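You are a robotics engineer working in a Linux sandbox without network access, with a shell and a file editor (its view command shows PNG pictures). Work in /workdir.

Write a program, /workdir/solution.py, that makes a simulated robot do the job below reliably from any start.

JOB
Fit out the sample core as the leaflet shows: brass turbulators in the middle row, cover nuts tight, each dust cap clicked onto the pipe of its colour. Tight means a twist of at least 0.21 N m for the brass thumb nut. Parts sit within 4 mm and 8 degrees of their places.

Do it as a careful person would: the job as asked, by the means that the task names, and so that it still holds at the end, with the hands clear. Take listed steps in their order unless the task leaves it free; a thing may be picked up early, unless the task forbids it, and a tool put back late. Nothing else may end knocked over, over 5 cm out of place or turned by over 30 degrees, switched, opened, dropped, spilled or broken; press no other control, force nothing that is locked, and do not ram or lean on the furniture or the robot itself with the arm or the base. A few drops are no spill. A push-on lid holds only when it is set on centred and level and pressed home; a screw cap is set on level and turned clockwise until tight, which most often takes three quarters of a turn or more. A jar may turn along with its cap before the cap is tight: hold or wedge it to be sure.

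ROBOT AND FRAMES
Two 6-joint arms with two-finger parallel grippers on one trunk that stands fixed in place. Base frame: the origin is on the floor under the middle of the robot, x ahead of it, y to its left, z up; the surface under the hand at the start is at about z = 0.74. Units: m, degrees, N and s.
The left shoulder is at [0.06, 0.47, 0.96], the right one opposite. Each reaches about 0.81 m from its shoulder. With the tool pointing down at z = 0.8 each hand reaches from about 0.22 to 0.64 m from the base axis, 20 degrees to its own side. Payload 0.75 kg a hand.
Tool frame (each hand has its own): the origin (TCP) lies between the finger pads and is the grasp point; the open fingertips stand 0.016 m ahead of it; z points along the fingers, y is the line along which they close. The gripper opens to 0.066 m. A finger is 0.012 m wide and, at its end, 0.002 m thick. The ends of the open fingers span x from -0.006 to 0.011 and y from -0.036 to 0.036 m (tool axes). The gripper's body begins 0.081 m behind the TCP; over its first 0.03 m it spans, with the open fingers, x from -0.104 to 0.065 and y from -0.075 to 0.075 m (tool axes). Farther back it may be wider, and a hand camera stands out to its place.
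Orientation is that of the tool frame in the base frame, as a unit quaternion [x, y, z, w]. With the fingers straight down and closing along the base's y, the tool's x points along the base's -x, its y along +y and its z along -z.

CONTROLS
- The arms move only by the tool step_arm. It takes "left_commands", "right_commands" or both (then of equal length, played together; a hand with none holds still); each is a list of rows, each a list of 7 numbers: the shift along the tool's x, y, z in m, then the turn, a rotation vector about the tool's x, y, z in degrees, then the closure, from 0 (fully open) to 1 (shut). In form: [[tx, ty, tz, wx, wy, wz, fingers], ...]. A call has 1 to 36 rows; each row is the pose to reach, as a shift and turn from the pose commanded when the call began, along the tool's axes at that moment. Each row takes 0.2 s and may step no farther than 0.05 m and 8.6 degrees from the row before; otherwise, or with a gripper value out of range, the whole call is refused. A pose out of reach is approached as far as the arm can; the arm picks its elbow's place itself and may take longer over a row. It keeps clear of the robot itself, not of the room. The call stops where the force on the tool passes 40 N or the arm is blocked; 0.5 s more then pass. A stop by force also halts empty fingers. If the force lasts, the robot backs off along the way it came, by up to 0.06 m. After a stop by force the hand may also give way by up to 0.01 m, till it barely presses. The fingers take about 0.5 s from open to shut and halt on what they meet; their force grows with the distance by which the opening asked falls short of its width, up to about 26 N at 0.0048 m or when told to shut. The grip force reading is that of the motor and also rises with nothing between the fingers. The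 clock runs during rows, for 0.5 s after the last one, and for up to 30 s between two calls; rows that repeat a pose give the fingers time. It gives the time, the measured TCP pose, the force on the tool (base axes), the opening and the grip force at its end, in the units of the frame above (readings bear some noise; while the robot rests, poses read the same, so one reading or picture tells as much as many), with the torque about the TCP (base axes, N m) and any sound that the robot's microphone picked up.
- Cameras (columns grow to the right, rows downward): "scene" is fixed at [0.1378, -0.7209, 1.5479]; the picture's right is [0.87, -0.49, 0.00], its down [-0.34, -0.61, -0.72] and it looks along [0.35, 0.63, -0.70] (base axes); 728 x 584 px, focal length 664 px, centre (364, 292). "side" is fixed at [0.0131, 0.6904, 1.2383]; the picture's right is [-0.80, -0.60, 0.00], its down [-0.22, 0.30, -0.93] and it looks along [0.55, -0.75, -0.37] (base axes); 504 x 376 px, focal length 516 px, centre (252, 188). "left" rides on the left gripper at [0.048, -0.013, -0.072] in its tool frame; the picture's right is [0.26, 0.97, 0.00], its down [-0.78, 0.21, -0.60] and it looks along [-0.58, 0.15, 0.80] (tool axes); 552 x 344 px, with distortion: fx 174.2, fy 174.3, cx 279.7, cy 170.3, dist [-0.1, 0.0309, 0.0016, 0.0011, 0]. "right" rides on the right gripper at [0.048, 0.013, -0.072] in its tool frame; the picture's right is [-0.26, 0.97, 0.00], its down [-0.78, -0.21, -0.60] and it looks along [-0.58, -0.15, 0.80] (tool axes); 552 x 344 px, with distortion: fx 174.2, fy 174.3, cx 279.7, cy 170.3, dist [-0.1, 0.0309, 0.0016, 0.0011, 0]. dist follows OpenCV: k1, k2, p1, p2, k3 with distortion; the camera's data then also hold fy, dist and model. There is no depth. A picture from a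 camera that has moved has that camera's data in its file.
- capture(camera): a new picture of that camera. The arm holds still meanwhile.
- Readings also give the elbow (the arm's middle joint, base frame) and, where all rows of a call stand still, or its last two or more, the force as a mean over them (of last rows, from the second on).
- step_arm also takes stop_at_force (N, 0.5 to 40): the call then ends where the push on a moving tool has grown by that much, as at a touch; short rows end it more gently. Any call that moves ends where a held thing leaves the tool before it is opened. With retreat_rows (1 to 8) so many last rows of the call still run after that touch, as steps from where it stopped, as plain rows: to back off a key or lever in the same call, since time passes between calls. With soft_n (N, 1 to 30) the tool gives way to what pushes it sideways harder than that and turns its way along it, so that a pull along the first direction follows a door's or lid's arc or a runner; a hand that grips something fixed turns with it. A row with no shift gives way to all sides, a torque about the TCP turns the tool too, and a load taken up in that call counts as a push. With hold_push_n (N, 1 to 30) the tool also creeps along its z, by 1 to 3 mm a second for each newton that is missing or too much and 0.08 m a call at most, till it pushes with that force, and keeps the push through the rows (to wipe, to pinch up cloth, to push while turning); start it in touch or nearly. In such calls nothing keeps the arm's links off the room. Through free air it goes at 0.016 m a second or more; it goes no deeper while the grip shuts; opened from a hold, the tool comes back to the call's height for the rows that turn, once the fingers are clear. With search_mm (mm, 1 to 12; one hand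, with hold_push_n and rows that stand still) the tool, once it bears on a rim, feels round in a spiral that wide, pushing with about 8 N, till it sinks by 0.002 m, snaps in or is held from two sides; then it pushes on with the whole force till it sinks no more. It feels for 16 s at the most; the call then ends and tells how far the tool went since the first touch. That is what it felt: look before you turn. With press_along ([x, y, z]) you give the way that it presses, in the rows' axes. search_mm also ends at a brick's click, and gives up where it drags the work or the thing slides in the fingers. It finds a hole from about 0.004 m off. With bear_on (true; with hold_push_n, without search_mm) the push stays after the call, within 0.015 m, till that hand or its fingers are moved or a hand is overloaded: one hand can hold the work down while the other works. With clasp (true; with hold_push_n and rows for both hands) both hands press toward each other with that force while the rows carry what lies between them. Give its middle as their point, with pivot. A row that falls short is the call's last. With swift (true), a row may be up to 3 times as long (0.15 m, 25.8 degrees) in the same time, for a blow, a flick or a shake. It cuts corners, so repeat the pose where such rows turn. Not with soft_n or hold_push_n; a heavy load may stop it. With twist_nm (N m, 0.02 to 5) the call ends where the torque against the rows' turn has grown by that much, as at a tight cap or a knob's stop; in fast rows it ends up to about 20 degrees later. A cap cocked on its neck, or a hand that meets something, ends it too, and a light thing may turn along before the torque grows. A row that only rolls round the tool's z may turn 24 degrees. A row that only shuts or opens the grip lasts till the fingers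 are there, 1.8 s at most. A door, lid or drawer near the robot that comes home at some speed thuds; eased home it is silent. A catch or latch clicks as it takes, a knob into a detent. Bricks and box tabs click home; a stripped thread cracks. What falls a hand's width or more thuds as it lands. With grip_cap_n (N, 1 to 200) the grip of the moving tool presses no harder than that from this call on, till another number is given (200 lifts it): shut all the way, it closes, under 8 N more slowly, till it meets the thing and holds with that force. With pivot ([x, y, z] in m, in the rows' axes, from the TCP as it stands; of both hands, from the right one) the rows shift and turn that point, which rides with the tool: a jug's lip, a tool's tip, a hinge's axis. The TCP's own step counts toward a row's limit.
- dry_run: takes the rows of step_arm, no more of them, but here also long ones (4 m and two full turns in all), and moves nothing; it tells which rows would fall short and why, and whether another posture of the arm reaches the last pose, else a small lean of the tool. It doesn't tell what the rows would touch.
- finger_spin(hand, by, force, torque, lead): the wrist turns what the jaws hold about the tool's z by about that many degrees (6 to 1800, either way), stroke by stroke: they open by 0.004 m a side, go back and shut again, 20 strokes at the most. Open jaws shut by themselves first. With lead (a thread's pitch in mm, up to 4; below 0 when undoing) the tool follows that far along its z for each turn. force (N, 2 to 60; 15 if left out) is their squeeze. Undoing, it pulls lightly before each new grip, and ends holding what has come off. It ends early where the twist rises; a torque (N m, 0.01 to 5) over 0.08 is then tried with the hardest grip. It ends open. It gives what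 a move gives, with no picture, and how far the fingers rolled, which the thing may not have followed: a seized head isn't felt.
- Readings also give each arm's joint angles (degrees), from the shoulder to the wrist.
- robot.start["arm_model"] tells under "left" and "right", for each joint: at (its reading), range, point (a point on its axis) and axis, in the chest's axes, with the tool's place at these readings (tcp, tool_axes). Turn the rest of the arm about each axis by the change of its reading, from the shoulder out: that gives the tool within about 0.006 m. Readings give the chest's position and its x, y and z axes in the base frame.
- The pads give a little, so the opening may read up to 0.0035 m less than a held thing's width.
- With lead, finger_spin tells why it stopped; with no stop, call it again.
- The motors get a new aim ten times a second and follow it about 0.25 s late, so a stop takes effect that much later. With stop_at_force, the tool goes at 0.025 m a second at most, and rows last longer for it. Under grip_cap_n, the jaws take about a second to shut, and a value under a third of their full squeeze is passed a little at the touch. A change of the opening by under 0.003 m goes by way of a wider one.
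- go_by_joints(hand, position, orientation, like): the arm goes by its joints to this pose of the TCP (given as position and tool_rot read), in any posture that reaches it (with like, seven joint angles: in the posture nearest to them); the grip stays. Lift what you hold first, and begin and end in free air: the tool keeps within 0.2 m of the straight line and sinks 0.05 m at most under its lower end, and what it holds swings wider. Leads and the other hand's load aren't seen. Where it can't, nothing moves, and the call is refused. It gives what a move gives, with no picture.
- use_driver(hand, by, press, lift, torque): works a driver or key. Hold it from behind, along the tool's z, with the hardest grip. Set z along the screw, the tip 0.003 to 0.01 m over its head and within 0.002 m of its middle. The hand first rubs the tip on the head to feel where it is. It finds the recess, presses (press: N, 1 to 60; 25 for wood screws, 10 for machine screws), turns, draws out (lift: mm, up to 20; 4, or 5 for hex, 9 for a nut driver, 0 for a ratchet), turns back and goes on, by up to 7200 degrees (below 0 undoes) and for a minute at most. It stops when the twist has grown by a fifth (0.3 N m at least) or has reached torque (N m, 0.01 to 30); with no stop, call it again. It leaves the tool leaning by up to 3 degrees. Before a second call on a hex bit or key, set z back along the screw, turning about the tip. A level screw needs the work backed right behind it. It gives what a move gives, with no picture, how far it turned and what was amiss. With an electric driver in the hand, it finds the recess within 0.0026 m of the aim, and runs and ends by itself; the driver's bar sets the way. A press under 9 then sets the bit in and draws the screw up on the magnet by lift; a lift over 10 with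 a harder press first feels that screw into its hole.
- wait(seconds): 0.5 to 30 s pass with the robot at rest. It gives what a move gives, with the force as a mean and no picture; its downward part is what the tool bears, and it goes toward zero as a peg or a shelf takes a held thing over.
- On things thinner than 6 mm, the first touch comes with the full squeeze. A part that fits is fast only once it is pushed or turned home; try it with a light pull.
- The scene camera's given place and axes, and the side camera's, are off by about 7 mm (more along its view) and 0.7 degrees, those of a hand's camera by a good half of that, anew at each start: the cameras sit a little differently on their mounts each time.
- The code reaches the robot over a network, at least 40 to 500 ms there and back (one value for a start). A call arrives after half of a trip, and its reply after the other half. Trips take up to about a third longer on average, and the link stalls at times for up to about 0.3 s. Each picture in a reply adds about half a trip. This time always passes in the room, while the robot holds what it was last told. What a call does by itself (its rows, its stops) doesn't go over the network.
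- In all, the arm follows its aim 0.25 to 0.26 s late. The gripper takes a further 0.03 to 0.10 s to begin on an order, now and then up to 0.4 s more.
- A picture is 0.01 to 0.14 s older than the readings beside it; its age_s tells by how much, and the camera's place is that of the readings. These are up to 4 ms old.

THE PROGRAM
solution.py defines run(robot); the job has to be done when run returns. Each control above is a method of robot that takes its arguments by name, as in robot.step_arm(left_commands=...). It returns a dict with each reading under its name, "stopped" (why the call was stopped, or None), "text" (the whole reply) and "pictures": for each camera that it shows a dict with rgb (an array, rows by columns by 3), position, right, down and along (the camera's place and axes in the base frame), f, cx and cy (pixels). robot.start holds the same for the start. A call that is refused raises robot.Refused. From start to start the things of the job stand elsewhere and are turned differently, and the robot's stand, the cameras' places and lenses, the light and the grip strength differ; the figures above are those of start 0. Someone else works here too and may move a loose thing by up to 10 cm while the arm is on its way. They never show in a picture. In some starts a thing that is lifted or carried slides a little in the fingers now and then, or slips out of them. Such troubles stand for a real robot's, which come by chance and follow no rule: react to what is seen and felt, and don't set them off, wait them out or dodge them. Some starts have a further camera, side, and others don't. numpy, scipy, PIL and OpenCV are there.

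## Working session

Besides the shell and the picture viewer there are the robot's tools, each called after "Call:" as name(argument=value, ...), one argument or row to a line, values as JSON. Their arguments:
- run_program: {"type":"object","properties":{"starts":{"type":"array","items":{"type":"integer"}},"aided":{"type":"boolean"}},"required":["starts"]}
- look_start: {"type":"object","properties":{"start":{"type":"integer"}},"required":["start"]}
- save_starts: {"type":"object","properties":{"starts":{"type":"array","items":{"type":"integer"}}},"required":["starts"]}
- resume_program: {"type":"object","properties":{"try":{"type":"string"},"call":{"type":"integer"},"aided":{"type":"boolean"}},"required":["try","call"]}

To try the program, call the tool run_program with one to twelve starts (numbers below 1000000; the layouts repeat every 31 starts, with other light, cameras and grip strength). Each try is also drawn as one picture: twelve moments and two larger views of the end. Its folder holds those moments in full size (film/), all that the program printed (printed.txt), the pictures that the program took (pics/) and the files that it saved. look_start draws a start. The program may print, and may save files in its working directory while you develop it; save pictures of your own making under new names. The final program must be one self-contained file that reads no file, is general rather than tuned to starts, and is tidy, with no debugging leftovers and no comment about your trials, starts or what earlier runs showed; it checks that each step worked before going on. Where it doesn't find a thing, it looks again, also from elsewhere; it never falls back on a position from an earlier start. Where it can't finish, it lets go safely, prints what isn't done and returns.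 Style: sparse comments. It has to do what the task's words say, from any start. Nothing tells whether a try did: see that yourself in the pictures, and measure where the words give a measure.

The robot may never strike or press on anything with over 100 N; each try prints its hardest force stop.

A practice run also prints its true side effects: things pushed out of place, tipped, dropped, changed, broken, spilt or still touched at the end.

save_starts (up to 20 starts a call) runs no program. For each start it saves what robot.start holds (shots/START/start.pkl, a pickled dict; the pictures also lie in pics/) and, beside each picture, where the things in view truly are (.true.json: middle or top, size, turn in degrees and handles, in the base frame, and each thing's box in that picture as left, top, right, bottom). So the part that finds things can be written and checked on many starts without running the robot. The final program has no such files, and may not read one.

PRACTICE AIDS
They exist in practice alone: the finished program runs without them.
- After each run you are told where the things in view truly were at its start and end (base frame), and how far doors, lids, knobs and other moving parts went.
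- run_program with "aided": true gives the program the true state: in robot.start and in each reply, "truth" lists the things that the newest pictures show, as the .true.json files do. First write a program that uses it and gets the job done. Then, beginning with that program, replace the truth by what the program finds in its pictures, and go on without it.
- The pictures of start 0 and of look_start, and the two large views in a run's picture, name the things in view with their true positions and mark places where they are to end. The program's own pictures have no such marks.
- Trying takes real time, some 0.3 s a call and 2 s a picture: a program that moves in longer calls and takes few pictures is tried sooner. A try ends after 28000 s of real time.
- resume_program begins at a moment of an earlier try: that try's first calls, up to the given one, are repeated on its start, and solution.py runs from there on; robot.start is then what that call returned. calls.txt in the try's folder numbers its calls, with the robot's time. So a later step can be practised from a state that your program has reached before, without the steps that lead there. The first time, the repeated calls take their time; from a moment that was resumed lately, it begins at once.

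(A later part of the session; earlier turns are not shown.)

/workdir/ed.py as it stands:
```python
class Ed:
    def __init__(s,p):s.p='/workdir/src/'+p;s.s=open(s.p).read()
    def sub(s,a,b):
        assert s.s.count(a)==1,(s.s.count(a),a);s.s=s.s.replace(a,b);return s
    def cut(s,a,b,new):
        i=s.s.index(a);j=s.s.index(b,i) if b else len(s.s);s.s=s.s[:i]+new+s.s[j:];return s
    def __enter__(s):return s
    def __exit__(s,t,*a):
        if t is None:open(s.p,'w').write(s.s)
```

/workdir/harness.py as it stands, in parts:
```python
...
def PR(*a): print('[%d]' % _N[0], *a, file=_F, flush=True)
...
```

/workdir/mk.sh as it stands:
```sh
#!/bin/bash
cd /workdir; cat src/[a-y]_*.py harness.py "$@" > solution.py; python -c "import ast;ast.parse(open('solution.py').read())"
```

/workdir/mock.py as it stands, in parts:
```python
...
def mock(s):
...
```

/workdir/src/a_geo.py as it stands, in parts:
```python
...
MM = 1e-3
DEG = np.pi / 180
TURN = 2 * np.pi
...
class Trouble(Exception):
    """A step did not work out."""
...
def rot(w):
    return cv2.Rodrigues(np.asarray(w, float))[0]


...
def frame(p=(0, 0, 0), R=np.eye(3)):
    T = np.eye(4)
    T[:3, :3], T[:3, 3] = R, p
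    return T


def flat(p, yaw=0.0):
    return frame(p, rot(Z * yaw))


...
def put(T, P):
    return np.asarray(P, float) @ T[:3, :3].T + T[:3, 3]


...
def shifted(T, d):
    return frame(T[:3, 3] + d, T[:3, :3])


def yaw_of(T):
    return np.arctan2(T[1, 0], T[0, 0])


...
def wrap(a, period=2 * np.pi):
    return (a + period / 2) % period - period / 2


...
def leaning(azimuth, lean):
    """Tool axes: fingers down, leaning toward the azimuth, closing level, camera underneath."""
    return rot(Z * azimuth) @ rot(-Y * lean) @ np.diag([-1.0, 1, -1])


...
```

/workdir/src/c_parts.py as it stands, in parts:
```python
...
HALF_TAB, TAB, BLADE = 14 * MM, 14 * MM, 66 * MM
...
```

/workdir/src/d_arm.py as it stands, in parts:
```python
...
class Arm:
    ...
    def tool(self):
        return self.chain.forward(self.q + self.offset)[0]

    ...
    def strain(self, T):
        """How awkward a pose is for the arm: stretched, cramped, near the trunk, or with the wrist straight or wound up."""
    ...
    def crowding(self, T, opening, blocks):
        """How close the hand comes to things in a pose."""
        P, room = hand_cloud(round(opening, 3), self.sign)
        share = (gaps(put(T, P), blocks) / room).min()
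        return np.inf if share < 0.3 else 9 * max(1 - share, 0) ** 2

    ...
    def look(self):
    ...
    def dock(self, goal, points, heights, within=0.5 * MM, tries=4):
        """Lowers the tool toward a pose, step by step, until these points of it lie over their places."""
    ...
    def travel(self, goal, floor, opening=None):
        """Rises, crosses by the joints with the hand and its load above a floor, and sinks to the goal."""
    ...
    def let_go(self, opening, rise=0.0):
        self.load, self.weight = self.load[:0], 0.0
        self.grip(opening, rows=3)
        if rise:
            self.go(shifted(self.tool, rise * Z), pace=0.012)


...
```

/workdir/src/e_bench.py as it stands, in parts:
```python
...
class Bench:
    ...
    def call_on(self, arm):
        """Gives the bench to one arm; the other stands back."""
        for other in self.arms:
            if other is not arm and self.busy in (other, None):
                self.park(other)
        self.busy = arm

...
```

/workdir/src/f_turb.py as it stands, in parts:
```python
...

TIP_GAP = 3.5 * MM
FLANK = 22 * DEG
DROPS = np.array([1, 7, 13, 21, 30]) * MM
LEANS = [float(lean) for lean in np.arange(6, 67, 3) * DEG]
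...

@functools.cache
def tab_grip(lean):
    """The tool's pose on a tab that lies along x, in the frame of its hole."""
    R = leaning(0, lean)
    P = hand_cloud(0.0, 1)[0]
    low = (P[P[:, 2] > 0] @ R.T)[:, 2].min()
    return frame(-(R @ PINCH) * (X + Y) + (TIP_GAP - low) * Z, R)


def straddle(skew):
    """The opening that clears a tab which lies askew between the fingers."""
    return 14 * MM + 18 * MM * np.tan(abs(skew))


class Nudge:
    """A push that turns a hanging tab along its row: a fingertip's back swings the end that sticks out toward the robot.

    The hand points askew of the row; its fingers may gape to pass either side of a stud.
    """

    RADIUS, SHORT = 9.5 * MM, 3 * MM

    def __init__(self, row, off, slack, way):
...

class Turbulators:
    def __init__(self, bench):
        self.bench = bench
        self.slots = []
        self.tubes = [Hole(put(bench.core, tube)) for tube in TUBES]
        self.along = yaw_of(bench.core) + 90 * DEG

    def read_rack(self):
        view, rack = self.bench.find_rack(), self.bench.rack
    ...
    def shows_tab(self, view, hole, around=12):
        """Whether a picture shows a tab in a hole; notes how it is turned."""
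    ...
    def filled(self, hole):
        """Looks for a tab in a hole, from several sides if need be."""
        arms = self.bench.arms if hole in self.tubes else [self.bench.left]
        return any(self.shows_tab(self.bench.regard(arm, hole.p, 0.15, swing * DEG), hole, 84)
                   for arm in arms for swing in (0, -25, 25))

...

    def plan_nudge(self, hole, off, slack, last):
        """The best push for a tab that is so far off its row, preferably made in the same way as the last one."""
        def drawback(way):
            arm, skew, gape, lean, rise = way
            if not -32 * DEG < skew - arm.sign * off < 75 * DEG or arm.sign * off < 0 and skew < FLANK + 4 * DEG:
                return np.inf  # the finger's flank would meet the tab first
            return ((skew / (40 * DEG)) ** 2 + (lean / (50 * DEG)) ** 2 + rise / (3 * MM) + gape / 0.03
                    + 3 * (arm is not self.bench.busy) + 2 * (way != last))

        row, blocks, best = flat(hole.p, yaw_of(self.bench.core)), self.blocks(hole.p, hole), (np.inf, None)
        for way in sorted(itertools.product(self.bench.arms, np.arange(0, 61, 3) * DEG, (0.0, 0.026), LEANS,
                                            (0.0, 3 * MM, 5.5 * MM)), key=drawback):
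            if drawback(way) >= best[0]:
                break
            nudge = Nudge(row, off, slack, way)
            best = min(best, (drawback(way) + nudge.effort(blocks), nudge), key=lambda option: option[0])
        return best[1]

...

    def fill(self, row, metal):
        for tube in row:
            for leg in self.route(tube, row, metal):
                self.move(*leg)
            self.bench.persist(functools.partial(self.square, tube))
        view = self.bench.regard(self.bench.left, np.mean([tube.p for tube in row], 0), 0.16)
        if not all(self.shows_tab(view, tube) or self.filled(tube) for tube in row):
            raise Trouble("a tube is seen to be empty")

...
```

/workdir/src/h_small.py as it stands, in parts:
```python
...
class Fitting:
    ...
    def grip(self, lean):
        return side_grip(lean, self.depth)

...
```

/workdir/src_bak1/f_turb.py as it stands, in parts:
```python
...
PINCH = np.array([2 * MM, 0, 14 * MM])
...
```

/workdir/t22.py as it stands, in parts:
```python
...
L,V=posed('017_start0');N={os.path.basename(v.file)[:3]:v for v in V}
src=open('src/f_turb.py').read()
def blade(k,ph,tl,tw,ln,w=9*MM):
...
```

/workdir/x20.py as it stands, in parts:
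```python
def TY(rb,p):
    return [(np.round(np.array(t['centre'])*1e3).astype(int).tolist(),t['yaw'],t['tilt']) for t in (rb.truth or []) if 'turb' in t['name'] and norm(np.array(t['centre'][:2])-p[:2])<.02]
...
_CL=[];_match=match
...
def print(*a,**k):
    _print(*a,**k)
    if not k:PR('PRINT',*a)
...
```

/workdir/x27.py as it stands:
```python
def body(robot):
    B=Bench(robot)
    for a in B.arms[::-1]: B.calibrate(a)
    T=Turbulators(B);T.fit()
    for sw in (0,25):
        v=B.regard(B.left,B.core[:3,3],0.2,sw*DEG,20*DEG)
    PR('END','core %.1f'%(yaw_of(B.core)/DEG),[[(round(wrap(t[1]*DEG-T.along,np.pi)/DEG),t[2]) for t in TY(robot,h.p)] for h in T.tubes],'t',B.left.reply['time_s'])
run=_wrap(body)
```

```bash
cd /workdir; for s in 11 1; do echo == $s; grep -E "MOVE|SQUARE|NUDGE|TAB|TROUBLE" runs/052_start$s/log.txt | sed -E 's/ +/ /g' | cut -c1-170 | head -70; done
```

```text
== 11
[48] MOVE left 2 0 steel [ 51. -76.72 -59.38] skew 2
[65] TAB 0 True 0.84
[65] SQUARE 0 off 29.0 slack 0.0 clear 0.84 true [('29.4', 0, [3.5, -3.3], 788)]
[72] NUDGE left skew 21 gape 0 lean 48 rise 0 short 3.0 edge [-0.04 9.44 8.43] op 0.1 asked 0.0 grip 17.6
[73] NUDGE left skew 21 gape 0 lean 48 rise 0 short 3.0 edge [-1.63 9.26 7.39] op 6.6 asked 6.5 grip 1.8
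[76] TAB 0 True 0.83
[76] SQUARE 0 off 28.9 slack 0.0 clear 0.83 true [('10.4', 9, [4.5, -4.3], 788)]
[83] NUDGE left skew 21 gape 0 lean 48 rise 0 short 2.8 edge [ 2.17 10.25 8.62] op 0.0 asked 0.0 grip 15.6
[84] NUDGE left skew 21 gape 0 lean 48 rise 0 short 2.8 edge [1.55 9.28 8.61] op 6.0 asked 6.1 grip 0.1
[87] TAB 0 True 0.79
[87] SQUARE 0 off 28.3 slack 2.0 clear 0.79 true [('7.4', 9, [4.5, -4.3], 788)]
[93] NUDGE left skew 21 gape 0 lean 48 rise 0 short 2.9 edge [ 4.13 10.15 8.03] op 0.0 asked 0.0 grip 17.2
[94] NUDGE left skew 21 gape 0 lean 48 rise 0 short 2.9 edge [3.75 9.51 7.67] op 5.9 asked 6.2 grip 0.1
[97] TAB 0 True 0.79
[97] SQUARE 0 off 26.2 slack 4.0 clear 0.79 true [('-6.6', 9, [5.5, -4.3], 788)]
[104] NUDGE left skew 21 gape 0 lean 48 rise 0 short 3.4 edge [5.61 9.77 8.1 ] op 0.1 asked 0.0 grip 16.9
[105] NUDGE left skew 21 gape 0 lean 48 rise 0 short 3.4 edge [5.81 9.6 8.29] op 7.8 asked 7.3 grip 0.0
[108] TAB 0 True 0.78
[108] SQUARE 0 off 24.8 slack 6.0 clear 0.78 true [('-13.6', 9, [5.5, -4.3], 788)]
[114] NUDGE left skew 21 gape 0 lean 48 rise 0 short 2.7 edge [8.29 9.93 8.56] op 0.1 asked 0.0 grip 17.5
[115] NUDGE left skew 21 gape 0 lean 48 rise 0 short 2.7 edge [ 8.33 10.13 7.27] op 6.3 asked 5.8 grip 0.2
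[119] TAB 0 True 0.82
[119] SQUARE 0 off 24.1 slack 8.0 clear 0.82 true [('37.4', 1, [2.5, -6.3], 788)]
[125] NUDGE left skew 21 gape 0 lean 48 rise 0 short 3.2 edge [9.79 9.3 7.9 ] op 0.0 asked 0.0 grip 16.3
[126] NUDGE left skew 21 gape 0 lean 48 rise 0 short 3.2 edge [10.25 9.83 8.07] op 6.2 asked 6.9 grip 0.0
[129] TAB 0 True 0.82
[129] SQUARE 0 off 22.7 slack 10.0 clear 0.82 true [('37.4', 1, [2.5, -6.3], 788)]
[136] NUDGE left skew 21 gape 0 lean 48 rise 0 short 3.0 edge [11.98 9.44 7.86] op 0.1 asked 0.0 grip 17.0
[137] NUDGE left skew 21 gape 0 lean 48 rise 0 short 3.0 edge [11.63 9.71 7.88] op 6.0 asked 6.5 grip 0.1
[140] TAB 0 True 0.82
[140] SQUARE 0 off 22.4 slack 12.0 clear 0.82 true [('37.4', 1, [2.5, -6.3], 788)]
[147] NUDGE left skew 21 gape 0 lean 48 rise 0 short 2.5 edge [14.53 10.02 7.59] op 0.0 asked 0.0 grip 17.1
[148] NUDGE left skew 21 gape 0 lean 48 rise 0 short 2.5 edge [13.44 10. 7.71] op 6.2 asked 5.3 grip 0.0
[151] TAB 0 True 0.82
[151] SQUARE 0 off 21.5 slack 14.0 clear 0.82 true [('37.4', 1, [2.5, -6.3], 788)]
[157] NUDGE left skew 21 gape 0 lean 48 rise 0 short 3.1 edge [15.89 9.66 8.25] op 0.4 asked 0.0 grip 17.2
[158] NUDGE left skew 21 gape 0 lean 48 rise 0 short 3.1 edge [16.08 9.22 8.69] op 5.9 asked 6.7 grip 0.1
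[160] MOVE left 0 1 steel [ 42. -76.5 -57.11] skew 2
[180] TAB 1 True 0.90
[180] SQUARE 1 off 31.7 slack 0.0 clear 0.90 true [('31.4', 0, [4.9, -3.3], 788)]
[188] NUDGE left skew 24 gape 0 lean 36 rise 0 short 4.0 edge [-0.99 10.34 5.55] op 0.0 asked 0.0 grip 17.1
[189] NUDGE left skew 24 gape 0 lean 36 rise 0 short 4.0 edge [-1.09 10.54 5.95] op 8.0 asked 8.7 grip 0.1
[192] TAB 1 False 0.54
[194] TAB 1 False 0.55
[196] TAB 1 True 0.70
[196] SQUARE 1 off 59.1 slack 0.0 clear 0.70 true [('12.4', 7, [5.9, -3.3], 788)]
[202] NUDGE left skew 30 gape 0 lean 36 rise 0 short 2.2 edge [2.76 9.41 8.09] op 0.1 asked 0.0 grip 17.5
[203] NUDGE left skew 30 gape 0 lean 36 rise 0 short 2.2 edge [2.5 9.07 7.9 ] op 5.9 asked 5.2 grip 0.1
[206] TAB 1 False 0.58
[208] TAB 1 False 0.55
[210] TAB 1 True 0.68
[210] SQUARE 1 off 59.4 slack 2.0 clear 0.68 true [('8.4', 9, [4.9, -4.3], 788)]
[217] NUDGE left skew 30 gape 0 lean 36 rise 0 short 3.7 edge [3.3 8.88 6.1 ] op 0.0 asked 0.0 grip 17.4
[218] NUDGE left skew 30 gape 0 lean 36 rise 0 short 3.7 edge [3.3 8.61 6.78] op 7.7 asked 8.5 grip 0.1
[221] TAB 1 True 0.63
[221] SQUARE 1 off 29.7 slack 4.0 clear 0.63 true [('-3.6', 8, [5.9, -4.3], 788)]
[227] NUDGE left skew 30 gape 0 lean 36 rise 0 short 3.2 edge [5.84 9.53 6.73] op 0.1 asked 0.0 grip 17.2
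[228] NUDGE left skew 30 gape 0 lean 36 rise 0 short 3.2 edge [6.53 9.76 7.21] op 8.0 asked 7.3 grip 0.1
[231] TAB 1 False 0.50
[233] TAB 1 False 0.49
[235] TAB 1 False 0.57
[237] TAB 1 False 0.52
[240] TAB 1 False 0.49
[242] TAB 1 False 0.48
[244] TAB 1 True 0.63
[244] SQUARE 1 off -60.1 slack 6.0 clear 0.60 true [('-18.6', 7, [5.9, -4.3], 788)]
[251] NUDGE right skew 54 gape 0 lean 39 rise 3 short 3.0 edge [ 3.98 -8.9 8.1 ] op 0.1 asked 0.0 grip 16.0
[252] NUDGE right skew 54 gape 0 lean 39 rise 3 short 3.0 edge [ 3.49 -9.08 8.61] op 10.2 asked 10.3 grip 0.1
[255] TAB 1 False 0.32
[258] TAB 1 False 0.51
== 1
[48] MOVE left 0 0 steel [ 60. 58.58 -56.37] skew -5
[66] TAB 0 True 0.94
[66] SQUARE 0 off 26.6 slack 0.0 clear 0.94 true [('28.4', 0, [-1.9, -4.8], 788)]
[73] NUDGE left skew 33 gape 0 lean 54 rise 0 short 2.8 edge [0.25 9.77 9.21] op 0.1 asked 0.0 grip 24.4
[74] NUDGE left skew 33 gape 0 lean 54 rise 0 short 2.8 edge [0.22 9.75 8.58] op 6.2 asked 6.6 grip 0.0
[77] TAB 0 True 0.77
[77] SQUARE 0 off 35.7 slack 0.0 clear 0.77 true [('11.4', 7, [1.1, -4.8], 788)]
[83] NUDGE left skew 33 gape 0 lean 54 rise 0 short 3.3 edge [1.68 9.13 9.48] op 0.0 asked 0.0 grip 24.1
[84] NUDGE left skew 33 gape 0 lean 54 rise 0 short 3.3 edge [1.22 9.59 8.86] op 8.2 asked 7.9 grip 0.1
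[87] TAB 0 True 0.81
[87] SQUARE 0 off 0.1 slack 2.0 clear 0.81 true [('0.4', 8, [1.1, -5.8], 788)]
[87] MOVE left 6 1 steel [ 60. 57.71 -59.11] skew -6
[106] TAB 1 True 0.91
[106] SQUARE 1 off 27.4 slack 0.0 clear 0.91 true [('28.4', 0, [0.5, -4.8], 788)]
[113] NUDGE left skew 30 gape 0 lean 51 rise 0 short 3.3 edge [-0.32 9.42 8.25] op 0.0 asked 0.0 grip 24.5
[114] NUDGE left skew 30 gape 0 lean 51 rise 0 short 3.3 edge [-0.28 9.27 8.17] op 8.1 asked 7.7 grip 0.1
[117] TAB 1 True 0.80
[117] SQUARE 1 off 37.5 slack 0.0 clear 0.80 true [('14.4', 10, [0.5, -5.8], 789)]
[124] NUDGE left skew 30 gape 0 lean 51 rise 0 short 3.9 edge [1.06 9.7 8.77] op 0.1 asked 0.0 grip 24.0
[125] NUDGE left skew 30 gape 0 lean 51 rise 0 short 3.9 edge [0.4 9.32 7.94] op 9.9 asked 9.1 grip 0.0
[128] TAB 1 True 0.81
[128] SQUARE 1 off 36.3 slack 2.0 clear 0.81 true [('10.4', 9, [1.5, -5.8], 788)]
[134] NUDGE left skew 30 gape 0 lean 51 rise 0 short 2.7 edge [4.34 9.49 8.49] op 0.2 asked 0.0 grip 23.7
[135] NUDGE left skew 30 gape 0 lean 51 rise 0 short 2.7 edge [4.92 8.99 8.52] op 5.6 asked 6.1 grip 0.0
[138] TAB 1 True 0.81
[138] SQUARE 1 off -18.1 slack 4.0 clear 0.81 true [('-8.6', 8, [1.5, -5.8], 788)]
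[145] NUDGE left skew 30 gape 0 lean 51 rise 0 short 2.5 edge [ 2.47 -9.66 8.01] op 0.2 asked 0.0 grip 24.1
[146] NUDGE left skew 30 gape 0 lean 51 rise 0 short 2.5 edge [ 1.76 -10.06 8.22] op 5.9 asked 5.9 grip 0.0
[149] TAB 1 True 0.74
[149] SQUARE 1 off -22.9 slack 2.0 clear 0.74 true [('-8.6', 8, [1.5, -5.8], 788)]
[155] NUDGE left skew 30 gape 0 lean 51 rise 0 short 3.3 edge [ 3.66 -10.1 7.96] op 0.0 asked 0.0 grip 24.4
[156] NUDGE left skew 30 gape 0 lean 51 rise 0 short 3.3 edge [ 3.68 -9.48 7.88] op 8.0 asked 7.7 grip 0.1
[159] TAB 1 True 0.84
[159] SQUARE 1 off -22.1 slack 4.0 clear 0.84 true [('-7.6', 8, [1.5, -5.8], 788)]
[165] NUDGE left skew 30 gape 0 lean 51 rise 0 short 2.8 edge [ 6.21 -9.32 6.66] op 0.0 asked 0.0 grip 24.5
[166] NUDGE left skew 30 gape 0 lean 51 rise 0 short 2.8 edge [ 6.5 -9.31 6.41] op 5.8 asked 6.5 grip 0.1
[169] TAB 1 True 0.82
[169] SQUARE 1 off -11.5 slack 6.0 clear 0.82 true [('10.4', 8, [0.5, -5.8], 788)]
[175] NUDGE left skew 30 gape 0 lean 51 rise 0 short 2.6 edge [ 8.28 -9.23 10.45] op 0.1 asked 0.0 grip 24.2
[176] NUDGE left skew 30 gape 0 lean 51 rise 0 short 2.6 edge [ 7.56 -9.51 10.02] op 6.0 asked 6.1 grip 0.1
[179] TAB 1 True 0.78
[179] SQUARE 1 off 39.0 slack 7.9 clear 0.78 true [('11.4', 8, [1.5, -5.8], 788)]
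[186] NUDGE left skew 30 gape 0 lean 51 rise 0 short 3.5 edge [5.44 9.65 7.8 ] op 0.0 asked 0.0 grip 24.2
[187] NUDGE left skew 30 gape 0 lean 51 rise 0 short 3.5 edge [5.48 9.04 8.83] op 7.9 asked 8.0 grip 0.0
[190] TAB 1 True 0.81
[190] SQUARE 1 off 32.4 slack 5.9 clear 0.81 true [('0.4', 9, [1.5, -5.8], 788)]
[197] NUDGE left skew 30 gape 0 lean 51 rise 0 short 3.5 edge [ 7.41 10.1 8.47] op 0.1 asked 0.0 grip 23.9
[198] NUDGE left skew 30 gape 0 lean 51 rise 0 short 3.5 edge [6.25 9.23 8.54] op 8.1 asked 8.1 grip 0.0
[200] MOVE left 7 2 steel [ 51. 56.84 -56.7 ] skew -7
[221] TAB 2 True 0.86
[221] SQUARE 2 off 30.5 slack 0.0 clear 0.86 true [('31.4', 0, [-0.1, -5.8], 788)]
[228] NUDGE left skew 33 gape 0 lean 36 rise 0 short 3.2 edge [-0.16 9.66 7.84] op 0.1 asked 0.0 grip 24.1
[229] NUDGE left skew 33 gape 0 lean 36 rise 0 short 3.2 edge [0.01 9.87 7.39] op 7.9 asked 7.5 grip 0.1
[232] TAB 2 True 0.60
[232] SQUARE 2 off 39.9 slack 0.0 clear 0.60 true [('20.4', 8, [0.9, -4.8], 788)]
[238] NUDGE left skew 33 gape 0 lean 36 rise 0 short 2.9 edge [2.07 9.82 6.51] op 0.2 asked 0.0 grip 24.3
[239] NUDGE left skew 33 gape 0 lean 36 rise 0 short 2.9 edge [2.08 9.62 6.42] op 6.0 asked 7.0 grip 0.1
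[242] TAB 2 False 0.59
[244] TAB 2 False 0.53
[246] TAB 2 True 0.70
[246] SQUARE 2 off 60.2 slack 2.0 clear 0.70 true [('15.4', 8, [1.9, -4.8], 788)]
[252] NUDGE left skew 33 gape 0 lean 36 rise 0 short 2.9 edge [4.09 8.92 7.24] op 0.1 asked 0.0 grip 24.3
[253] NUDGE left skew 33 gape 0 lean 36 rise 0 short 2.9 edge [1.75 6.22 7.45] op 6.0 asked 6.9 grip 0.0
[256] TAB 2 False 0.52
[258] TAB 2 False 0.52
[260] TAB 2 True 0.66
[260] SQUARE 2 off 62.2 slack 4.0 clear 0.66 true [('10.4', 9, [0.9, -5.8], 788)]
[266] NUDGE left skew 33 gape 0 lean 36 rise 0 short 2.7 edge [ 6.35 10.17 5.62] op 0.2 asked 0.0 grip 24.0
[267] NUDGE left skew 33 gape 0 lean 36 rise 0 short 2.7 edge [5.26 7.84 5.73] op 6.0 asked 6.3 grip 0.1
[270] TAB 2 True 0.63
```

```bash
cd /workdir && cp src/f_turb.py nudge_old2.txt && cat > e4.py <<'E'
from ed import Ed
with Ed('f_turb.py') as e:
    e.sub("FLANK = 22 * DEG\n","")
    e.sub("TIP_GAP = 3.5 * MM","TIP_GAP, BITE = 3.5 * MM, 6 * MM")
    e.cut('class Nudge:','class Turbulators:','')
    e.sub('''def straddle(skew):''','''@functools.cache
def row_grip(sign, lean, cant):
    """The tool's pose on a tab that lies along y, with the pads canted about its top edge to reach farther."""
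    R = rot(-Y * cant) @ leaning(-sign * TURN / 4, lean)
    return frame(np.array([np.tan(cant) * BITE / 2, -sign * 2 * MM, TAB - BITE]) - R @ (6 * MM, 0, 15.4 * MM), R)


def straddle(skew):''')
    e.cut('    def plan_nudge(','    def fill(','''    def plan_pinch(self, hole, opening):
        """The arm, the cant and the tool's pose for pinching a tab with the pads along its row."""
        def drawback(way):
            arm, lean, cant = way
            return (cant / (14 * DEG)) ** 2 + ((lean - 35 * DEG) / (25 * DEG)) ** 2 + 2.5 * (arm is not self.bench.busy)

        row, blocks, best = flat(hole.p, yaw_of(self.bench.core)), self.blocks(hole.p, hole), (np.inf,)
        for way in sorted(itertools.product(self.bench.arms, LEANS, np.arange(0, 46, 2.5) * DEG), key=drawback):
            arm, lean, cant = way
            T = row @ row_grip(arm.sign, lean, cant)
            cost = drawback(way) + arm.strain(T)
            if cost < best[0]:
                cost += max(arm.crowding(T, 3 * MM, blocks), arm.crowding(shifted(T, 2 * MM * Z), opening, blocks))
                best = min(best, (cost, arm, cant, T), key=lambda option: option[0])
        return best[1:]

    def square(self, hole):
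        """Turns a tab along its row by light pinches, until a picture shows it so; False if that fails."""
        for pinches in range(4):
            if not (self.shows_tab(self.bench.busy.look(), hole, 24) or self.filled(hole)):
                raise Trouble("a tube is seen to be empty")
            off = wrap(hole.yaw - self.along, np.pi)
            self.dbg(hole, off)
            if abs(off) < 4 * DEG:
                return True
            opening = 9 * MM + 24 * MM * abs(np.sin(off))
            plan = pinches < 3 and self.plan_pinch(hole, opening)
            if not plan:
                return abs(off) < 7 * DEG
            arm, cant, goal = plan
            self.bench.call_on(arm)
            arm.travel(shifted(goal, 0.024 * Z), self.bench.floor, opening)
            arm.dock(goal, [PINCH], np.array([16, 8, 3, 0]) * MM, 0.7 * MM, 2)
            self.dbg(arm, goal, cant)
            arm.grip(BITE * np.sin(cant) - 0.5 * MM, rows=4)
            self.dbg(arm, goal, cant)
            arm.let_go(0.012, 0.028)
            hole.yaw = self.along

''')
E
python e4.py; cat > x26.py <<'E'
def _tdbg(s,*a):
    if len(a)==2:
        hole,off=a
        _LOG[-1].update(hole=hole.p,yaw=hole.yaw,along=s.along)
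        PR('SQUARE',s.tubes.index(hole),'off %.1f'%(off/DEG),'clear %.2f'%max(_CL[-3:]),'true',[('%.1f'%(wrap(t[1]*DEG-s.along,np.pi)/DEG),t[2],np.round(np.array(t[0][:2])-hole.p[:2]*1e3,1).tolist(),t[0][2]) for t in TY(s.bench.robot,hole.p)])
    else:
        arm,goal,cant=a
        PR('PINCH',arm.side,'cant %.0f lean %.0f'%(cant/DEG,np.degrees(np.arcsin(abs(goal[1,2])))),'miss',(put(arm.tool,PINCH)-put(goal,PINCH))*1e3,'turn %.1f'%(wrap(np.arctan2(arm.tool[1,1],arm.tool[0,1])-s.along+TURN/4,np.pi)/DEG),'op %.1f asked %.1f'%(arm.opening*1e3,(1-arm.closure)*66),'grip',arm.reply[arm.side+'_gripper_force'])
Turbulators.dbg=_tdbg
E
cat > t97.py <<'E'
from mock import *
for s in map(int,sys.argv[1:]):
    B=mock(s);T=Turbulators(B);out=[];B.busy=B.left;t0=time.time()
    for n,tube in enumerate(T.tubes):
        P=T.plan_pinch(tube,.009+.024*np.sin((50 if n==6 else 36)*DEG));tube.metal='steel';tube.yaw=T.along
        out.append('   NONE    ' if not P else '%s%2.0f/%2.0f(%2.0f,%d)'%(P[0].side[0],P[1]/DEG,np.degrees(np.arcsin(abs(P[2][1,2]))),P[0].strain(P[2]),P[0].crowding(P[2],.003,T.blocks(tube.p,tube))))
    print('%2d'%s,'%.0fs'%(time.time()-t0),' '.join(out),flush=True)
E
export OMP_NUM_THREADS=1; (python t97.py 4 1 30 0 21 11 18 7 > v/o1.txt & python t97.py 8 10 15 24 3 29 9 26 > v/o2.txt; wait); cat v/o1.txt v/o2.txt
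```

```text
 4 1s    NONE        NONE     l38/37( 5,0)    NONE     r32/38( 4,0) l30/42( 3,0) l25/36( 2,0) r22/42( 1,0) l25/45( 1,0) l18/48( 1,0) l18/36( 0,0)
 1 1s l38/38( 5,0) l30/29( 4,0) l22/39( 1,0) l30/ 8( 2,0) l22/45( 1,0) l20/39( 0,0) l15/33( 0,0) l15/51( 1,0) l10/48( 0,0) l 5/45( 0,0) l10/27( 0,0)
30 1s r28/ 9( 1,0) r20/39( 1,0) r28/30( 2,0) r30/42( 3,0) r12/33( 0,0) r15/36( 0,0) r18/45( 1,0) r 7/24( 0,0) r 2/39( 0,0) r 7/45( 0,0) l20/39( 0,0)
 0 1s r10/15( 1,0) r 5/42( 0,0) r15/33( 0,0) r15/45( 1,0) r 0/33( 0,0) r 2/36( 0,0) r 5/42( 0,0) r 5/21( 0,0) r 0/36( 0,0) l10/48( 0,0) l15/30( 0,0)
21 2s r28/ 9( 3,0) r20/39( 1,0) l30/36( 2,0) l35/13( 3,3) r12/33( 0,0) l25/42( 1,0) l20/33( 1,0) r 7/24( 0,0) l15/51( 1,0) l10/48( 0,0) l12/30( 0,0)
11 1s l22/48( 1,0) l20/33( 1,0) l12/39( 0,0) l20/12( 0,0) l10/45( 0,0) l 7/36( 0,0) l 2/33( 0,0) l 5/45( 0,0) l 2/39( 0,0) l 0/36( 0,0) l 5/21( 0,0)
18 1s l20/51( 1,0) l20/33( 1,0) l10/39( 0,0) l15/12( 1,0) l10/45( 0,0) l 7/36( 0,0) l 2/33( 0,0) l 5/45( 0,0) l 0/39( 0,0) l 0/36( 0,0) l 5/21( 0,0)
 7 1s r20/12( 0,0) r12/39( 0,0) r20/33( 1,0) r22/45( 1,0) r 2/33( 0,0) r 7/36( 0,0) l20/33( 1,0) r 5/21( 0,0) l12/54( 1,0) l10/45( 0,0) l12/30( 0,0)
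 8 1s r28/ 9( 2,0) r22/39( 1,0) r30/30( 2,0) r32/43( 5,0) r15/33( 0,0) r20/39( 0,0) r22/45( 1,0) r 7/24( 0,0) r 5/42( 0,0) l18/51( 1,0) l18/36( 0,0)
10 1s r38/11( 4,3) r32/38( 3,1) l28/36( 3,0) l30/12( 4,2) r22/36( 1,0) l22/42( 1,0) l20/33( 1,0) r15/33( 0,0) l15/51( 0,0) l10/48( 0,0) l12/30( 0,0)
15 2s r30/12( 3,2) r28/36( 2,0) l28/36( 2,0) l30/11( 4,2) r18/33( 1,0) l22/42( 1,0) l20/33( 0,0) r10/27( 0,0) l12/51( 1,0) l 7/45( 0,0) l12/27( 0,0)
24 1s r 0/18( 0,0) r 0/36( 0,0) r 0/36( 0,0) r 2/39( 0,0) r 0/33( 0,0) r 0/33( 0,0) r 0/36( 0,0) r 5/21( 0,0) r 0/36( 0,0) r 0/36( 0,0) r 0/36( 0,0)
 3 1s r15/12( 1,0) r 7/42( 0,0) l20/39( 2,0) r20/45( 1,0) r 2/33( 0,0) l20/39( 0,0) l15/33( 0,0) l18/51( 1,0) l 7/51( 0,0) l 2/45( 0,0) l10/27( 0,0)
29 1s r20/12( 1,0) r15/39( 0,0) l20/39( 1,0) r28/45( 2,0) r 7/33( 0,0) l20/39( 0,0) l12/33( 0,0) l15/51( 1,0) l 7/51( 0,0) l 2/45( 0,0) l 7/24( 0,0)
 9 1s r10/15( 1,0) r 7/42( 0,0) r18/33( 0,0) r18/45( 1,0) r 0/33( 0,0) r 5/36( 0,0) r 7/45( 0,0) r 5/21( 0,0) r 0/36( 0,0) l10/48( 0,0) l15/30( 0,0)
26 1s l18/51( 1,0) l18/33( 1,0) l 7/42( 0,0) l15/12( 1,0) l 7/45( 0,0) l 5/36( 0,0) l 2/33( 0,0) l 2/45( 0,0) l 0/39( 0,0) l 0/36( 0,0) l 5/21( 0,0)
```

```bash
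cd /workdir && ./mk.sh x12.py x20.py x26.py x27.py
```

```text
(no output)
```

Call:
run_program(
  starts=[11,8,1],
  aided=true,
)

```text
start 11: the program ran to its end; ended at 612 s after 382 calls; force stops 0; side effects: none; picture: runs/053_start11/film.png
truly, at the start (base frame, m): steel turbulator middle [0.423, 0.361, 0.786], turned -88.0 degrees; steel turbulator middle [0.438, 0.283, 0.786], turned -79.0 degrees; steel turbulator middle [0.469, 0.37, 0.786], turned -70.0 degrees; steel turbulator middle [0.476, 0.33, 0.786], turned -88.0 degrees; steel turbulator middle [0.521, 0.339, 0.786], turned -79.0 degrees; steel turbulator middle [0.529, 0.299, 0.786], turned -70.0 degrees; steel turbulator middle [0.559, 0.386, 0.786], turned -88.0 degrees; steel turbulator middle [0.566, 0.347, 0.786], turned -79.0 degrees; brass turbulator middle [0.431, 0.322, 0.786], turned -70.0 degrees; brass turbulator middle [0.483, 0.291, 0.786], turned -88.0 degrees; brass turbulator middle [0.514, 0.378, 0.786], turned -79.0 degrees; header gasket middle [0.462, -0.247, 0.757], turned -65.0 degrees; header cover middle [0.651, -0.244, 0.765], turned -93.0 degrees; brass thumb nut middle [0.411, 0.022, 0.747], turned -128.0 degrees; brass thumb nut middle [0.413, -0.085, 0.747], turned -78.0 degrees; red dust cap middle [0.393, 0.091, 0.748], turned -63.0 degrees
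truly, at the end (base frame, m): steel turbulator middle [0.566, -0.028, 0.788], turned -90.0 degrees; steel turbulator middle [0.566, 0.01, 0.788], turned -90.0 degrees; steel turbulator middle [0.503, 0.012, 0.788], turned -90.0 degrees; steel turbulator middle [0.566, 0.048, 0.788], turned -90.0 degrees; steel turbulator middle [0.503, -0.027, 0.788], turned -90.0 degrees; steel turbulator middle [0.566, 0.086, 0.788], turned -90.0 degrees; steel turbulator middle [0.502, 0.087, 0.788], turned -90.0 degrees; steel turbulator middle [0.504, 0.048, 0.788], turned -90.0 degrees; brass turbulator middle [0.534, 0.03, 0.788], turned -90.0 degrees; brass turbulator middle [0.535, -0.009, 0.788], turned -89.0 degrees; brass turbulator middle [0.535, 0.066, 0.788], turned -90.0 degrees; header gasket middle [0.462, -0.247, 0.757], turned -65.0 degrees; header cover middle [0.651, -0.244, 0.765], turned -93.0 degrees; brass thumb nut middle [0.411, 0.022, 0.747], turned -128.0 degrees; brass thumb nut middle [0.413, -0.085, 0.747], turned -78.0 degrees; red dust cap middle [0.393, 0.091, 0.748], turned -63.0 degrees

start 8: the program ran to its end; ended at 903 s after 465 calls; force stops 0; side effects: none; picture: runs/053_start8/film.png
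truly, at the start (base frame, m): steel turbulator middle [0.476, 0.223, 0.786], turned -104.0 degrees; steel turbulator middle [0.468, 0.143, 0.786], turned -95.0 degrees; steel turbulator middle [0.522, 0.219, 0.786], turned -86.0 degrees; steel turbulator middle [0.518, 0.179, 0.786], turned -104.0 degrees; steel turbulator middle [0.564, 0.174, 0.786], turned -95.0 degrees; steel turbulator middle [0.56, 0.135, 0.786], turned -86.0 degrees; steel turbulator middle [0.613, 0.21, 0.786], turned -104.0 degrees; steel turbulator middle [0.609, 0.17, 0.786], turned -95.0 degrees; brass turbulator middle [0.472, 0.183, 0.786], turned -86.0 degrees; brass turbulator middle [0.514, 0.139, 0.786], turned -104.0 degrees; brass turbulator middle [0.567, 0.214, 0.786], turned -95.0 degrees; header gasket middle [0.496, -0.367, 0.757], turned -91.0 degrees; header cover middle [0.75, -0.349, 0.765], turned -98.0 degrees; brass thumb nut middle [0.416, -0.112, 0.747], turned -35.0 degrees; brass thumb nut middle [0.563, -0.231, 0.747], turned -108.0 degrees; red dust cap middle [0.468, -0.079, 0.748], turned -103.0 degrees
truly, at the end (base frame, m): steel turbulator middle [0.616, -0.088, 0.788], turned 92.0 degrees; steel turbulator middle [0.552, -0.127, 0.788], turned 90.0 degrees; steel turbulator middle [0.619, -0.126, 0.788], turned 86.0 degrees; steel turbulator middle [0.618, -0.051, 0.788], turned -91.0 degrees; steel turbulator middle [0.554, -0.087, 0.788], turned -91.0 degrees; steel turbulator middle [0.553, -0.05, 0.788], turned -91.0 degrees; steel turbulator middle [0.618, -0.012, 0.788], turned -91.0 degrees; steel turbulator middle [0.552, -0.014, 0.788], turned -89.0 degrees; brass turbulator middle [0.584, -0.107, 0.788], turned 90.0 degrees; brass turbulator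 middle [0.585, -0.031, 0.788], turned -91.0 degrees; brass turbulator middle [0.583, -0.069, 0.788], turned -89.0 degrees; header gasket middle [0.496, -0.367, 0.757], turned -91.0 degrees; header cover middle [0.75, -0.349, 0.765], turned -98.0 degrees; brass thumb nut middle [0.416, -0.112, 0.747], turned -35.0 degrees; brass thumb nut middle [0.563, -0.231, 0.747], turned -108.0 degrees; red dust cap middle [0.468, -0.079, 0.748], turned -103.0 degrees

start 1: the program ran to its end; ended at 726 s after 441 calls; force stops 0; side effects: none; picture: runs/053_start1/film.png
truly, at the start (base frame, m): steel turbulator middle [0.524, 0.37, 0.786], turned -126.0 degrees; steel turbulator middle [0.488, 0.299, 0.786], turned -117.0 degrees; steel turbulator middle [0.565, 0.349, 0.786], turned -108.0 degrees; steel turbulator middle [0.547, 0.314, 0.786], turned -126.0 degrees; steel turbulator middle [0.588, 0.293, 0.786], turned -117.0 degrees; steel turbulator middle [0.569, 0.257, 0.786], turned -108.0 degrees; steel turbulator middle [0.647, 0.307, 0.786], turned -126.0 degrees; steel turbulator middle [0.629, 0.272, 0.786], turned -117.0 degrees; brass turbulator middle [0.506, 0.335, 0.786], turned -108.0 degrees; brass turbulator middle [0.528, 0.278, 0.786], turned -126.0 degrees; brass turbulator middle [0.606, 0.328, 0.786], turned -117.0 degrees; header gasket middle [0.491, -0.239, 0.757], turned -97.0 degrees; header cover middle [0.691, -0.302, 0.765], turned -101.0 degrees; brass thumb nut middle [0.435, 0.08, 0.747], turned -119.0 degrees; brass thumb nut middle [0.474, 0.023, 0.747], turned -140.0 degrees; red dust cap middle [0.388, -0.009, 0.748], turned -151.0 degrees
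truly, at the end (base frame, m): steel turbulator middle [0.616, 0.085, 0.788], turned 88.0 degrees; steel turbulator middle [0.618, -0.028, 0.788], turned 89.0 degrees; steel turbulator middle [0.552, 0.011, 0.788], turned 91.0 degrees; steel turbulator middle [0.552, -0.028, 0.788], turned 89.0 degrees; steel turbulator middle [0.616, 0.048, 0.788], turned 91.0 degrees; steel turbulator middle [0.617, 0.01, 0.788], turned 85.0 degrees; steel turbulator middle [0.551, 0.087, 0.788], turned 90.0 degrees; steel turbulator middle [0.553, 0.048, 0.788], turned 91.0 degrees; brass turbulator middle [0.584, 0.028, 0.788], turned 90.0 degrees; brass turbulator middle [0.584, 0.067, 0.788], turned 90.0 degrees; brass turbulator middle [0.584, -0.01, 0.788], turned 90.0 degrees; header gasket middle [0.491, -0.239, 0.757], turned -97.0 degrees; header cover middle [0.691, -0.302, 0.765], turned -101.0 degrees; brass thumb nut middle [0.435, 0.08, 0.747], turned -119.0 degrees; brass thumb nut middle [0.474, 0.023, 0.747], turned -140.0 degrees; red dust cap middle [0.388, -0.009, 0.748], turned -151.0 degrees
```

```bash
cd /workdir; for s in 11 8 1; do echo == $s; grep -E "SQUARE|PINCH|TAB . False|TAB .. False|TROUBLE|END" runs/053_start$s/log.txt | sed -E 's/ +/ /g' | awk '/PINCH/{n++; if(n%2==1)next} {print}' | sed -E 's/^\[[0-9]+\] //; s/clear //; s/ asked / a/; s/turn/t/' | cut -c1-200; done
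```

```text
== 11
SQUARE 0 off 32.1 0.85 true [('29.4', 0, [3.5, -3.4], 788)]
PINCH left cant 18 lean 51 miss [-1.76 -1.97 -1.96] t 0.3 op 3.6 a1.3 grip 10.3
SQUARE 0 off -3.6 0.79 true [('-0.6', 0, [2.5, -5.4], 788)]
SQUARE 1 off 32.0 0.90 true [('32.4', 0, [4.9, -3.4], 788)]
PINCH left cant 18 lean 33 miss [-1.68 -1.28 0.02] t 0.1 op 3.2 a1.3 grip 7.4
SQUARE 1 off -0.6 0.92 true [('-0.6', 0, [2.9, -5.4], 788)]
SQUARE 2 off 23.1 0.92 true [('22.4', 0, [3.3, -3.4], 788)]
PINCH left cant 7 lean 42 miss [-1.11 -0.91 -1.9 ] t 0.4 op 1.3 a0.3 grip 22.7
SQUARE 2 off -1.7 0.93 true [('-0.6', 0, [3.3, -5.4], 788)]
SQUARE 3 off 24.2 0.95 true [('23.4', 0, [5.8, -5.4], 788)]
PINCH left cant 10 lean 15 miss [-1.88 0.19 -2.42] t -0.4 op 1.8 a0.5 grip 21.8
SQUARE 3 off 1.7 0.89 true [('-0.6', 1, [3.8, -5.4], 788)]
SQUARE 4 off 22.8 0.94 true [('21.4', 0, [4.7, -3.0], 788)]
PINCH left cant 7 lean 45 miss [-0.38 -1.14 0.58] t 0.4 op 1.4 a0.3 grip 22.5
SQUARE 4 off 1.9 0.94 true [('0.4', 0, [3.7, -5.0], 788)]
SQUARE 5 off 22.1 0.92 true [('22.4', 0, [4.1, -3.0], 788)]
PINCH left cant 5 lean 36 miss [-1.39 0.25 -2.05] t 0.1 op 1.3 a0.0 grip 21.4
SQUARE 5 off -1.1 0.96 true [('-0.6', 0, [3.1, -4.0], 788)]
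SQUARE 6 off 17.1 0.94 true [('16.4', 0, [3.6, -4.0], 788)]
PINCH left cant 0 lean 33 miss [ 0.21 -0.45 -2.13] t 0.1 op 1.0 a0.0 grip 21.7
SQUARE 6 off -2.1 0.95 true [('-0.6', 0, [4.6, -6.0], 788)]
SQUARE 7 off 21.5 0.93 true [('21.4', 0, [2.5, -2.7], 788)]
PINCH left cant 2 lean 45 miss [-0.23 -0.86 0.96] t 0.1 op 0.9 a0.0 grip 21.9
SQUARE 7 off 1.1 0.89 true [('-0.6', 0, [3.5, -3.7], 788)]
SQUARE 8 off 15.6 0.97 true [('15.4', 0, [2.9, -2.7], 788)]
PINCH left cant 0 lean 36 miss [ 0.2 -0.51 0.08] t 0.2 op 1.1 a0.0 grip 21.6
SQUARE 8 off -0.6 0.96 true [('-0.6', 0, [3.9, -2.7], 788)]
SQUARE 9 off 20.2 0.96 true [('20.4', 0, [4.3, -2.7], 788)]
PINCH left cant 0 lean 36 miss [ 0.54 -1.86 0.77] t -0.2 op 0.9 a0.0 grip 22.5
SQUARE 9 off -0.7 0.98 true [('-0.6', 0, [5.3, -4.7], 788)]
SQUARE 10 off 16.7 0.94 true [('17.4', 0, [3.8, -2.7], 788)]
PINCH left cant 5 lean 24 miss [-1.28 -0.95 -1.48] t 0.3 op 0.9 a0.0 grip 22.5
SQUARE 10 off 0.3 0.96 true [('-0.6', 0, [3.8, -3.7], 788)]
END core 0.6 [[(-1, 0)], [(-1, 0)], [(-1, 0)], [(-1, 1)], [(0, 0)], [(-1, 0)], [(-1, 0)], [(-1, 0)], [(-1, 0)], [(-1, 0)], [(-1, 0)]] t 611.4
== 8
SQUARE 0 off -2.8 0.86 true [('-3.5', 1, [8.2, 5.1], 788)]
SQUARE 1 off -19.8 0.67 true [('-20.5', 0, [4.9, 4.1], 788)]
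PINCH right cant 15 lean 39 miss [-1.74 1.82 -2.98] t -0.1 op 2.4 a1.1 grip 32.8
SQUARE 1 off 3.5 0.87 true [('2.5', 0, [4.9, 5.1], 788)]
SQUARE 2 off 34.9 0.91 true [('35.5', 0, [5.6, 3.1], 788)]
PINCH right cant 22 lean 33 miss [-0.03 0.72 2.55] t -0.4 op 3.9 a1.8 grip 9.3
SQUARE 2 off -1.8 0.88 true [('-0.5', 0, [6.6, 4.1], 788)]
SQUARE 3 off 24.0 0.91 true [('23.5', 0, [5.2, 5.1], 788)]
PINCH right cant 25 lean 45 miss [-0.15 0.21 0.38] t -0.4 op 4.9 a2.0 grip 11.7
SQUARE 3 off -1.5 0.77 true [('-0.5', 0, [6.2, 5.1], 788)]
SQUARE 4 off -20.0 0.85 true [('-20.5', 0, [7.1, 3.8], 788)]
PINCH right cant 7 lean 33 miss [-1.52 1.14 -1.42] t -0.1 op 1.0 a0.3 grip 33.2
SQUARE 4 off 1.9 0.92 true [('0.5', 0, [5.1, 4.8], 788)]
SQUARE 5 off 37.0 0.94 true [('38.5', 0, [5.7, 2.8], 788)]
PINCH right cant 10 lean 36 miss [-3.6 0.38 -2.64] t 0.3 op 1.3 a0.5 grip 33.0
SQUARE 5 off 2.2 0.91 true [('1.5', 1, [3.7, 4.8], 788)]
SQUARE 6 off 49.7 0.93 true [('52.5', 0, [6.4, 4.8], 788)]
PINCH right cant 12 lean 45 miss [-0.91 0.94 0.6 ] t -0.8 op 1.7 a0.8 grip 33.2
SQUARE 6 off 2.5 0.85 true [('-0.5', 0, [5.4, 4.8], 788)]
SQUARE 7 off -19.4 0.66 true [('-19.5', 0, [5.2, 3.5], 788)]
PINCH right cant 5 lean 24 miss [-1.3 -0.47 -3.3 ] t 0.1 op 0.8 a0.0 grip 33.2
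SQUARE 7 off 1.2 0.90 true [('0.5', 0, [5.2, 3.5], 788)]
SQUARE 8 off 25.5 0.90 true [('27.5', 0, [4.9, 4.5], 788)]
PINCH right cant 0 lean 36 miss [ 0.95 0.46 -0.31] t -0.1 op 0.9 a0.0 grip 33.3
SQUARE 8 off 1.4 0.90 true [('-0.5', 1, [6.9, 5.5], 788)]
SQUARE 9 off 26.9 0.94 true [('28.5', 0, [4.6, 4.5], 788)]
PINCH right cant 2 lean 42 miss [-0.32 -0.71 -2.16] t -0.5 op 0.8 a0.0 grip 32.8
SQUARE 9 off 1.2 0.82 true [('-0.5', 0, [5.6, 4.5], 788)]
SQUARE 10 off 25.2 0.90 true [('27.5', 1, [5.2, 2.5], 788)]
PINCH left cant 20 lean 42 miss [-0.34 0.47 -0.87] t 0.4 op 3.5 a1.6 grip 8.6
SQUARE 10 off -0.2 0.87 true [('1.5', 1, [4.2, 2.5], 788)]
END core -0.5 [[(-3, 1)], [(3, 0)], [(0, 0)], [(0, 0)], [(1, 0)], [(2, 1)], [(0, 0)], [(1, 0)], [(0, 1)], [(0, 0)], [(2, 1)]] t 902.3
== 1
SQUARE 0 off 29.7 0.92 true [('31.4', 0, [-1.6, -4.9], 788)]
PINCH left cant 35 lean 42 miss [-1.49 -1.47 1.15] t 0.3 op 5.6 a2.9 grip 12.7
SQUARE 0 off -5.1 0.89 true [('-1.6', 1, [0.4, -6.9], 788)]
PINCH left cant 38 lean 42 miss [-1.3 -1.76 -0.76] t 0.1 op 7.1 a3.2 grip 23.0
SQUARE 0 off -3.4 0.86 true [('-1.6', 1, [0.4, -6.9], 788)]
SQUARE 1 off 29.9 0.89 true [('30.4', 0, [-0.3, -4.9], 788)]
PINCH left cant 30 lean 30 miss [-2.45 -1.48 -3.36] t 0.4 op 5.9 a2.5 grip 16.7
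SQUARE 1 off -4.3 0.80 true [('-4.6', 1, [-1.3, -6.9], 788)]
PINCH left cant 32 lean 30 miss [ 2.59 -1.31 7.67] t 0.5 op 0.5 a2.7 grip 0.0
SQUARE 1 off -8.4 0.86 true [('-7.6', 1, [-1.3, -6.9], 788)]
PINCH left cant 32 lean 30 miss [-0.02 0.54 -1.82] t 0.4 op 6.6 a2.7 grip 23.8
SQUARE 1 off -6.1 0.87 true [('-5.6', 0, [-0.3, -6.9], 788)]
TAB 2 False 0.58
SQUARE 2 off 64.3 0.69 true [('54.4', 6, [1.1, -4.9], 788)]
PINCH left cant 20 lean 39 miss [-2.57 -1.1 1.49] t 0.1 op 2.9 a1.6 grip 9.6
SQUARE 2 off -0.7 0.88 true [('0.4', 0, [-0.9, -6.9], 788)]
SQUARE 3 off 49.6 0.74 true [('46.4', 0, [0.5, -7.9], 788)]
PINCH left cant 28 lean 12 miss [-0.68 -0.74 -1.35] t 0.2 op 4.8 a2.3 grip 11.1
SQUARE 3 off -3.6 0.77 true [('-2.6', 1, [-0.5, -7.9], 788)]
SQUARE 4 off 21.9 0.89 true [('23.4', 0, [-0.5, -4.6], 788)]
PINCH left cant 22 lean 45 miss [-2.25 -2.06 -1.21] t -0.1 op 4.3 a1.8 grip 11.4
SQUARE 4 off -2.9 0.90 true [('-0.6', 1, [-1.5, -7.6], 788)]
SQUARE 5 off 23.3 0.87 true [('23.4', 0, [-1.1, -4.6], 788)]
PINCH left cant 20 lean 39 miss [-1.51 -1. -0.59] t 0.4 op 3.6 a1.6 grip 8.7
SQUARE 5 off -4.6 0.95 true [('-1.6', 0, [-1.1, -6.6], 788)]
PINCH left cant 20 lean 39 miss [-1.54 -1.6 -1.61] t 0.1 op 3.9 a1.6 grip 11.6
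SQUARE 5 off -1.5 0.91 true [('-0.6', 1, [-1.1, -7.6], 788)]
SQUARE 6 off 15.9 0.87 true [('20.4', 0, [-1.7, -5.6], 788)]
PINCH left cant 15 lean 33 miss [-2.2 -0.23 -3.38] t 0.5 op 2.1 a1.1 grip 30.7
SQUARE 6 off -1.0 0.91 true [('-0.6', 2, [-0.7, -6.6], 788)]
SQUARE 7 off 28.6 0.87 true [('23.4', 0, [-0.6, -4.3], 788)]
PINCH left cant 15 lean 51 miss [-3.07 -1.2 -2.94] t 0.2 op 1.8 a1.1 grip 30.4
SQUARE 7 off -1.2 0.78 true [('-1.6', 1, [-1.6, -6.3], 788)]
SQUARE 8 off 21.6 0.88 true [('21.4', 0, [-1.3, -4.3], 788)]
PINCH left cant 7 lean 48 miss [-1.81 -1.18 -0.37] t 0.1 op 0.9 a0.3 grip 31.2
SQUARE 8 off -0.5 0.88 true [('0.4', 0, [-1.3, -5.3], 788)]
SQUARE 9 off 22.2 0.89 true [('23.4', 0, [1.1, -6.3], 788)]
PINCH left cant 5 lean 42 miss [-0.21 -0.91 -2.51] t 0.2 op 0.8 a0.0 grip 30.6
SQUARE 9 off -0.0 0.94 true [('0.4', 0, [0.1, -6.3], 788)]
SQUARE 10 off 22.1 0.92 true [('21.4', 0, [0.5, -4.3], 788)]
PINCH left cant 7 lean 27 miss [-2.38 -0.96 -2.04] t -0.1 op 0.7 a0.3 grip 31.5
SQUARE 10 off 0.1 0.93 true [('-0.6', 1, [-1.5, -5.3], 788)]
END core 0.6 [[(-2, 1)], [(-6, 0)], [(0, 0)], [(-3, 1)], [(-1, 1)], [(-1, 1)], [(-1, 2)], [(-2, 1)], [(0, 0)], [(0, 0)], [(-1, 1)]] t 725.8
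```

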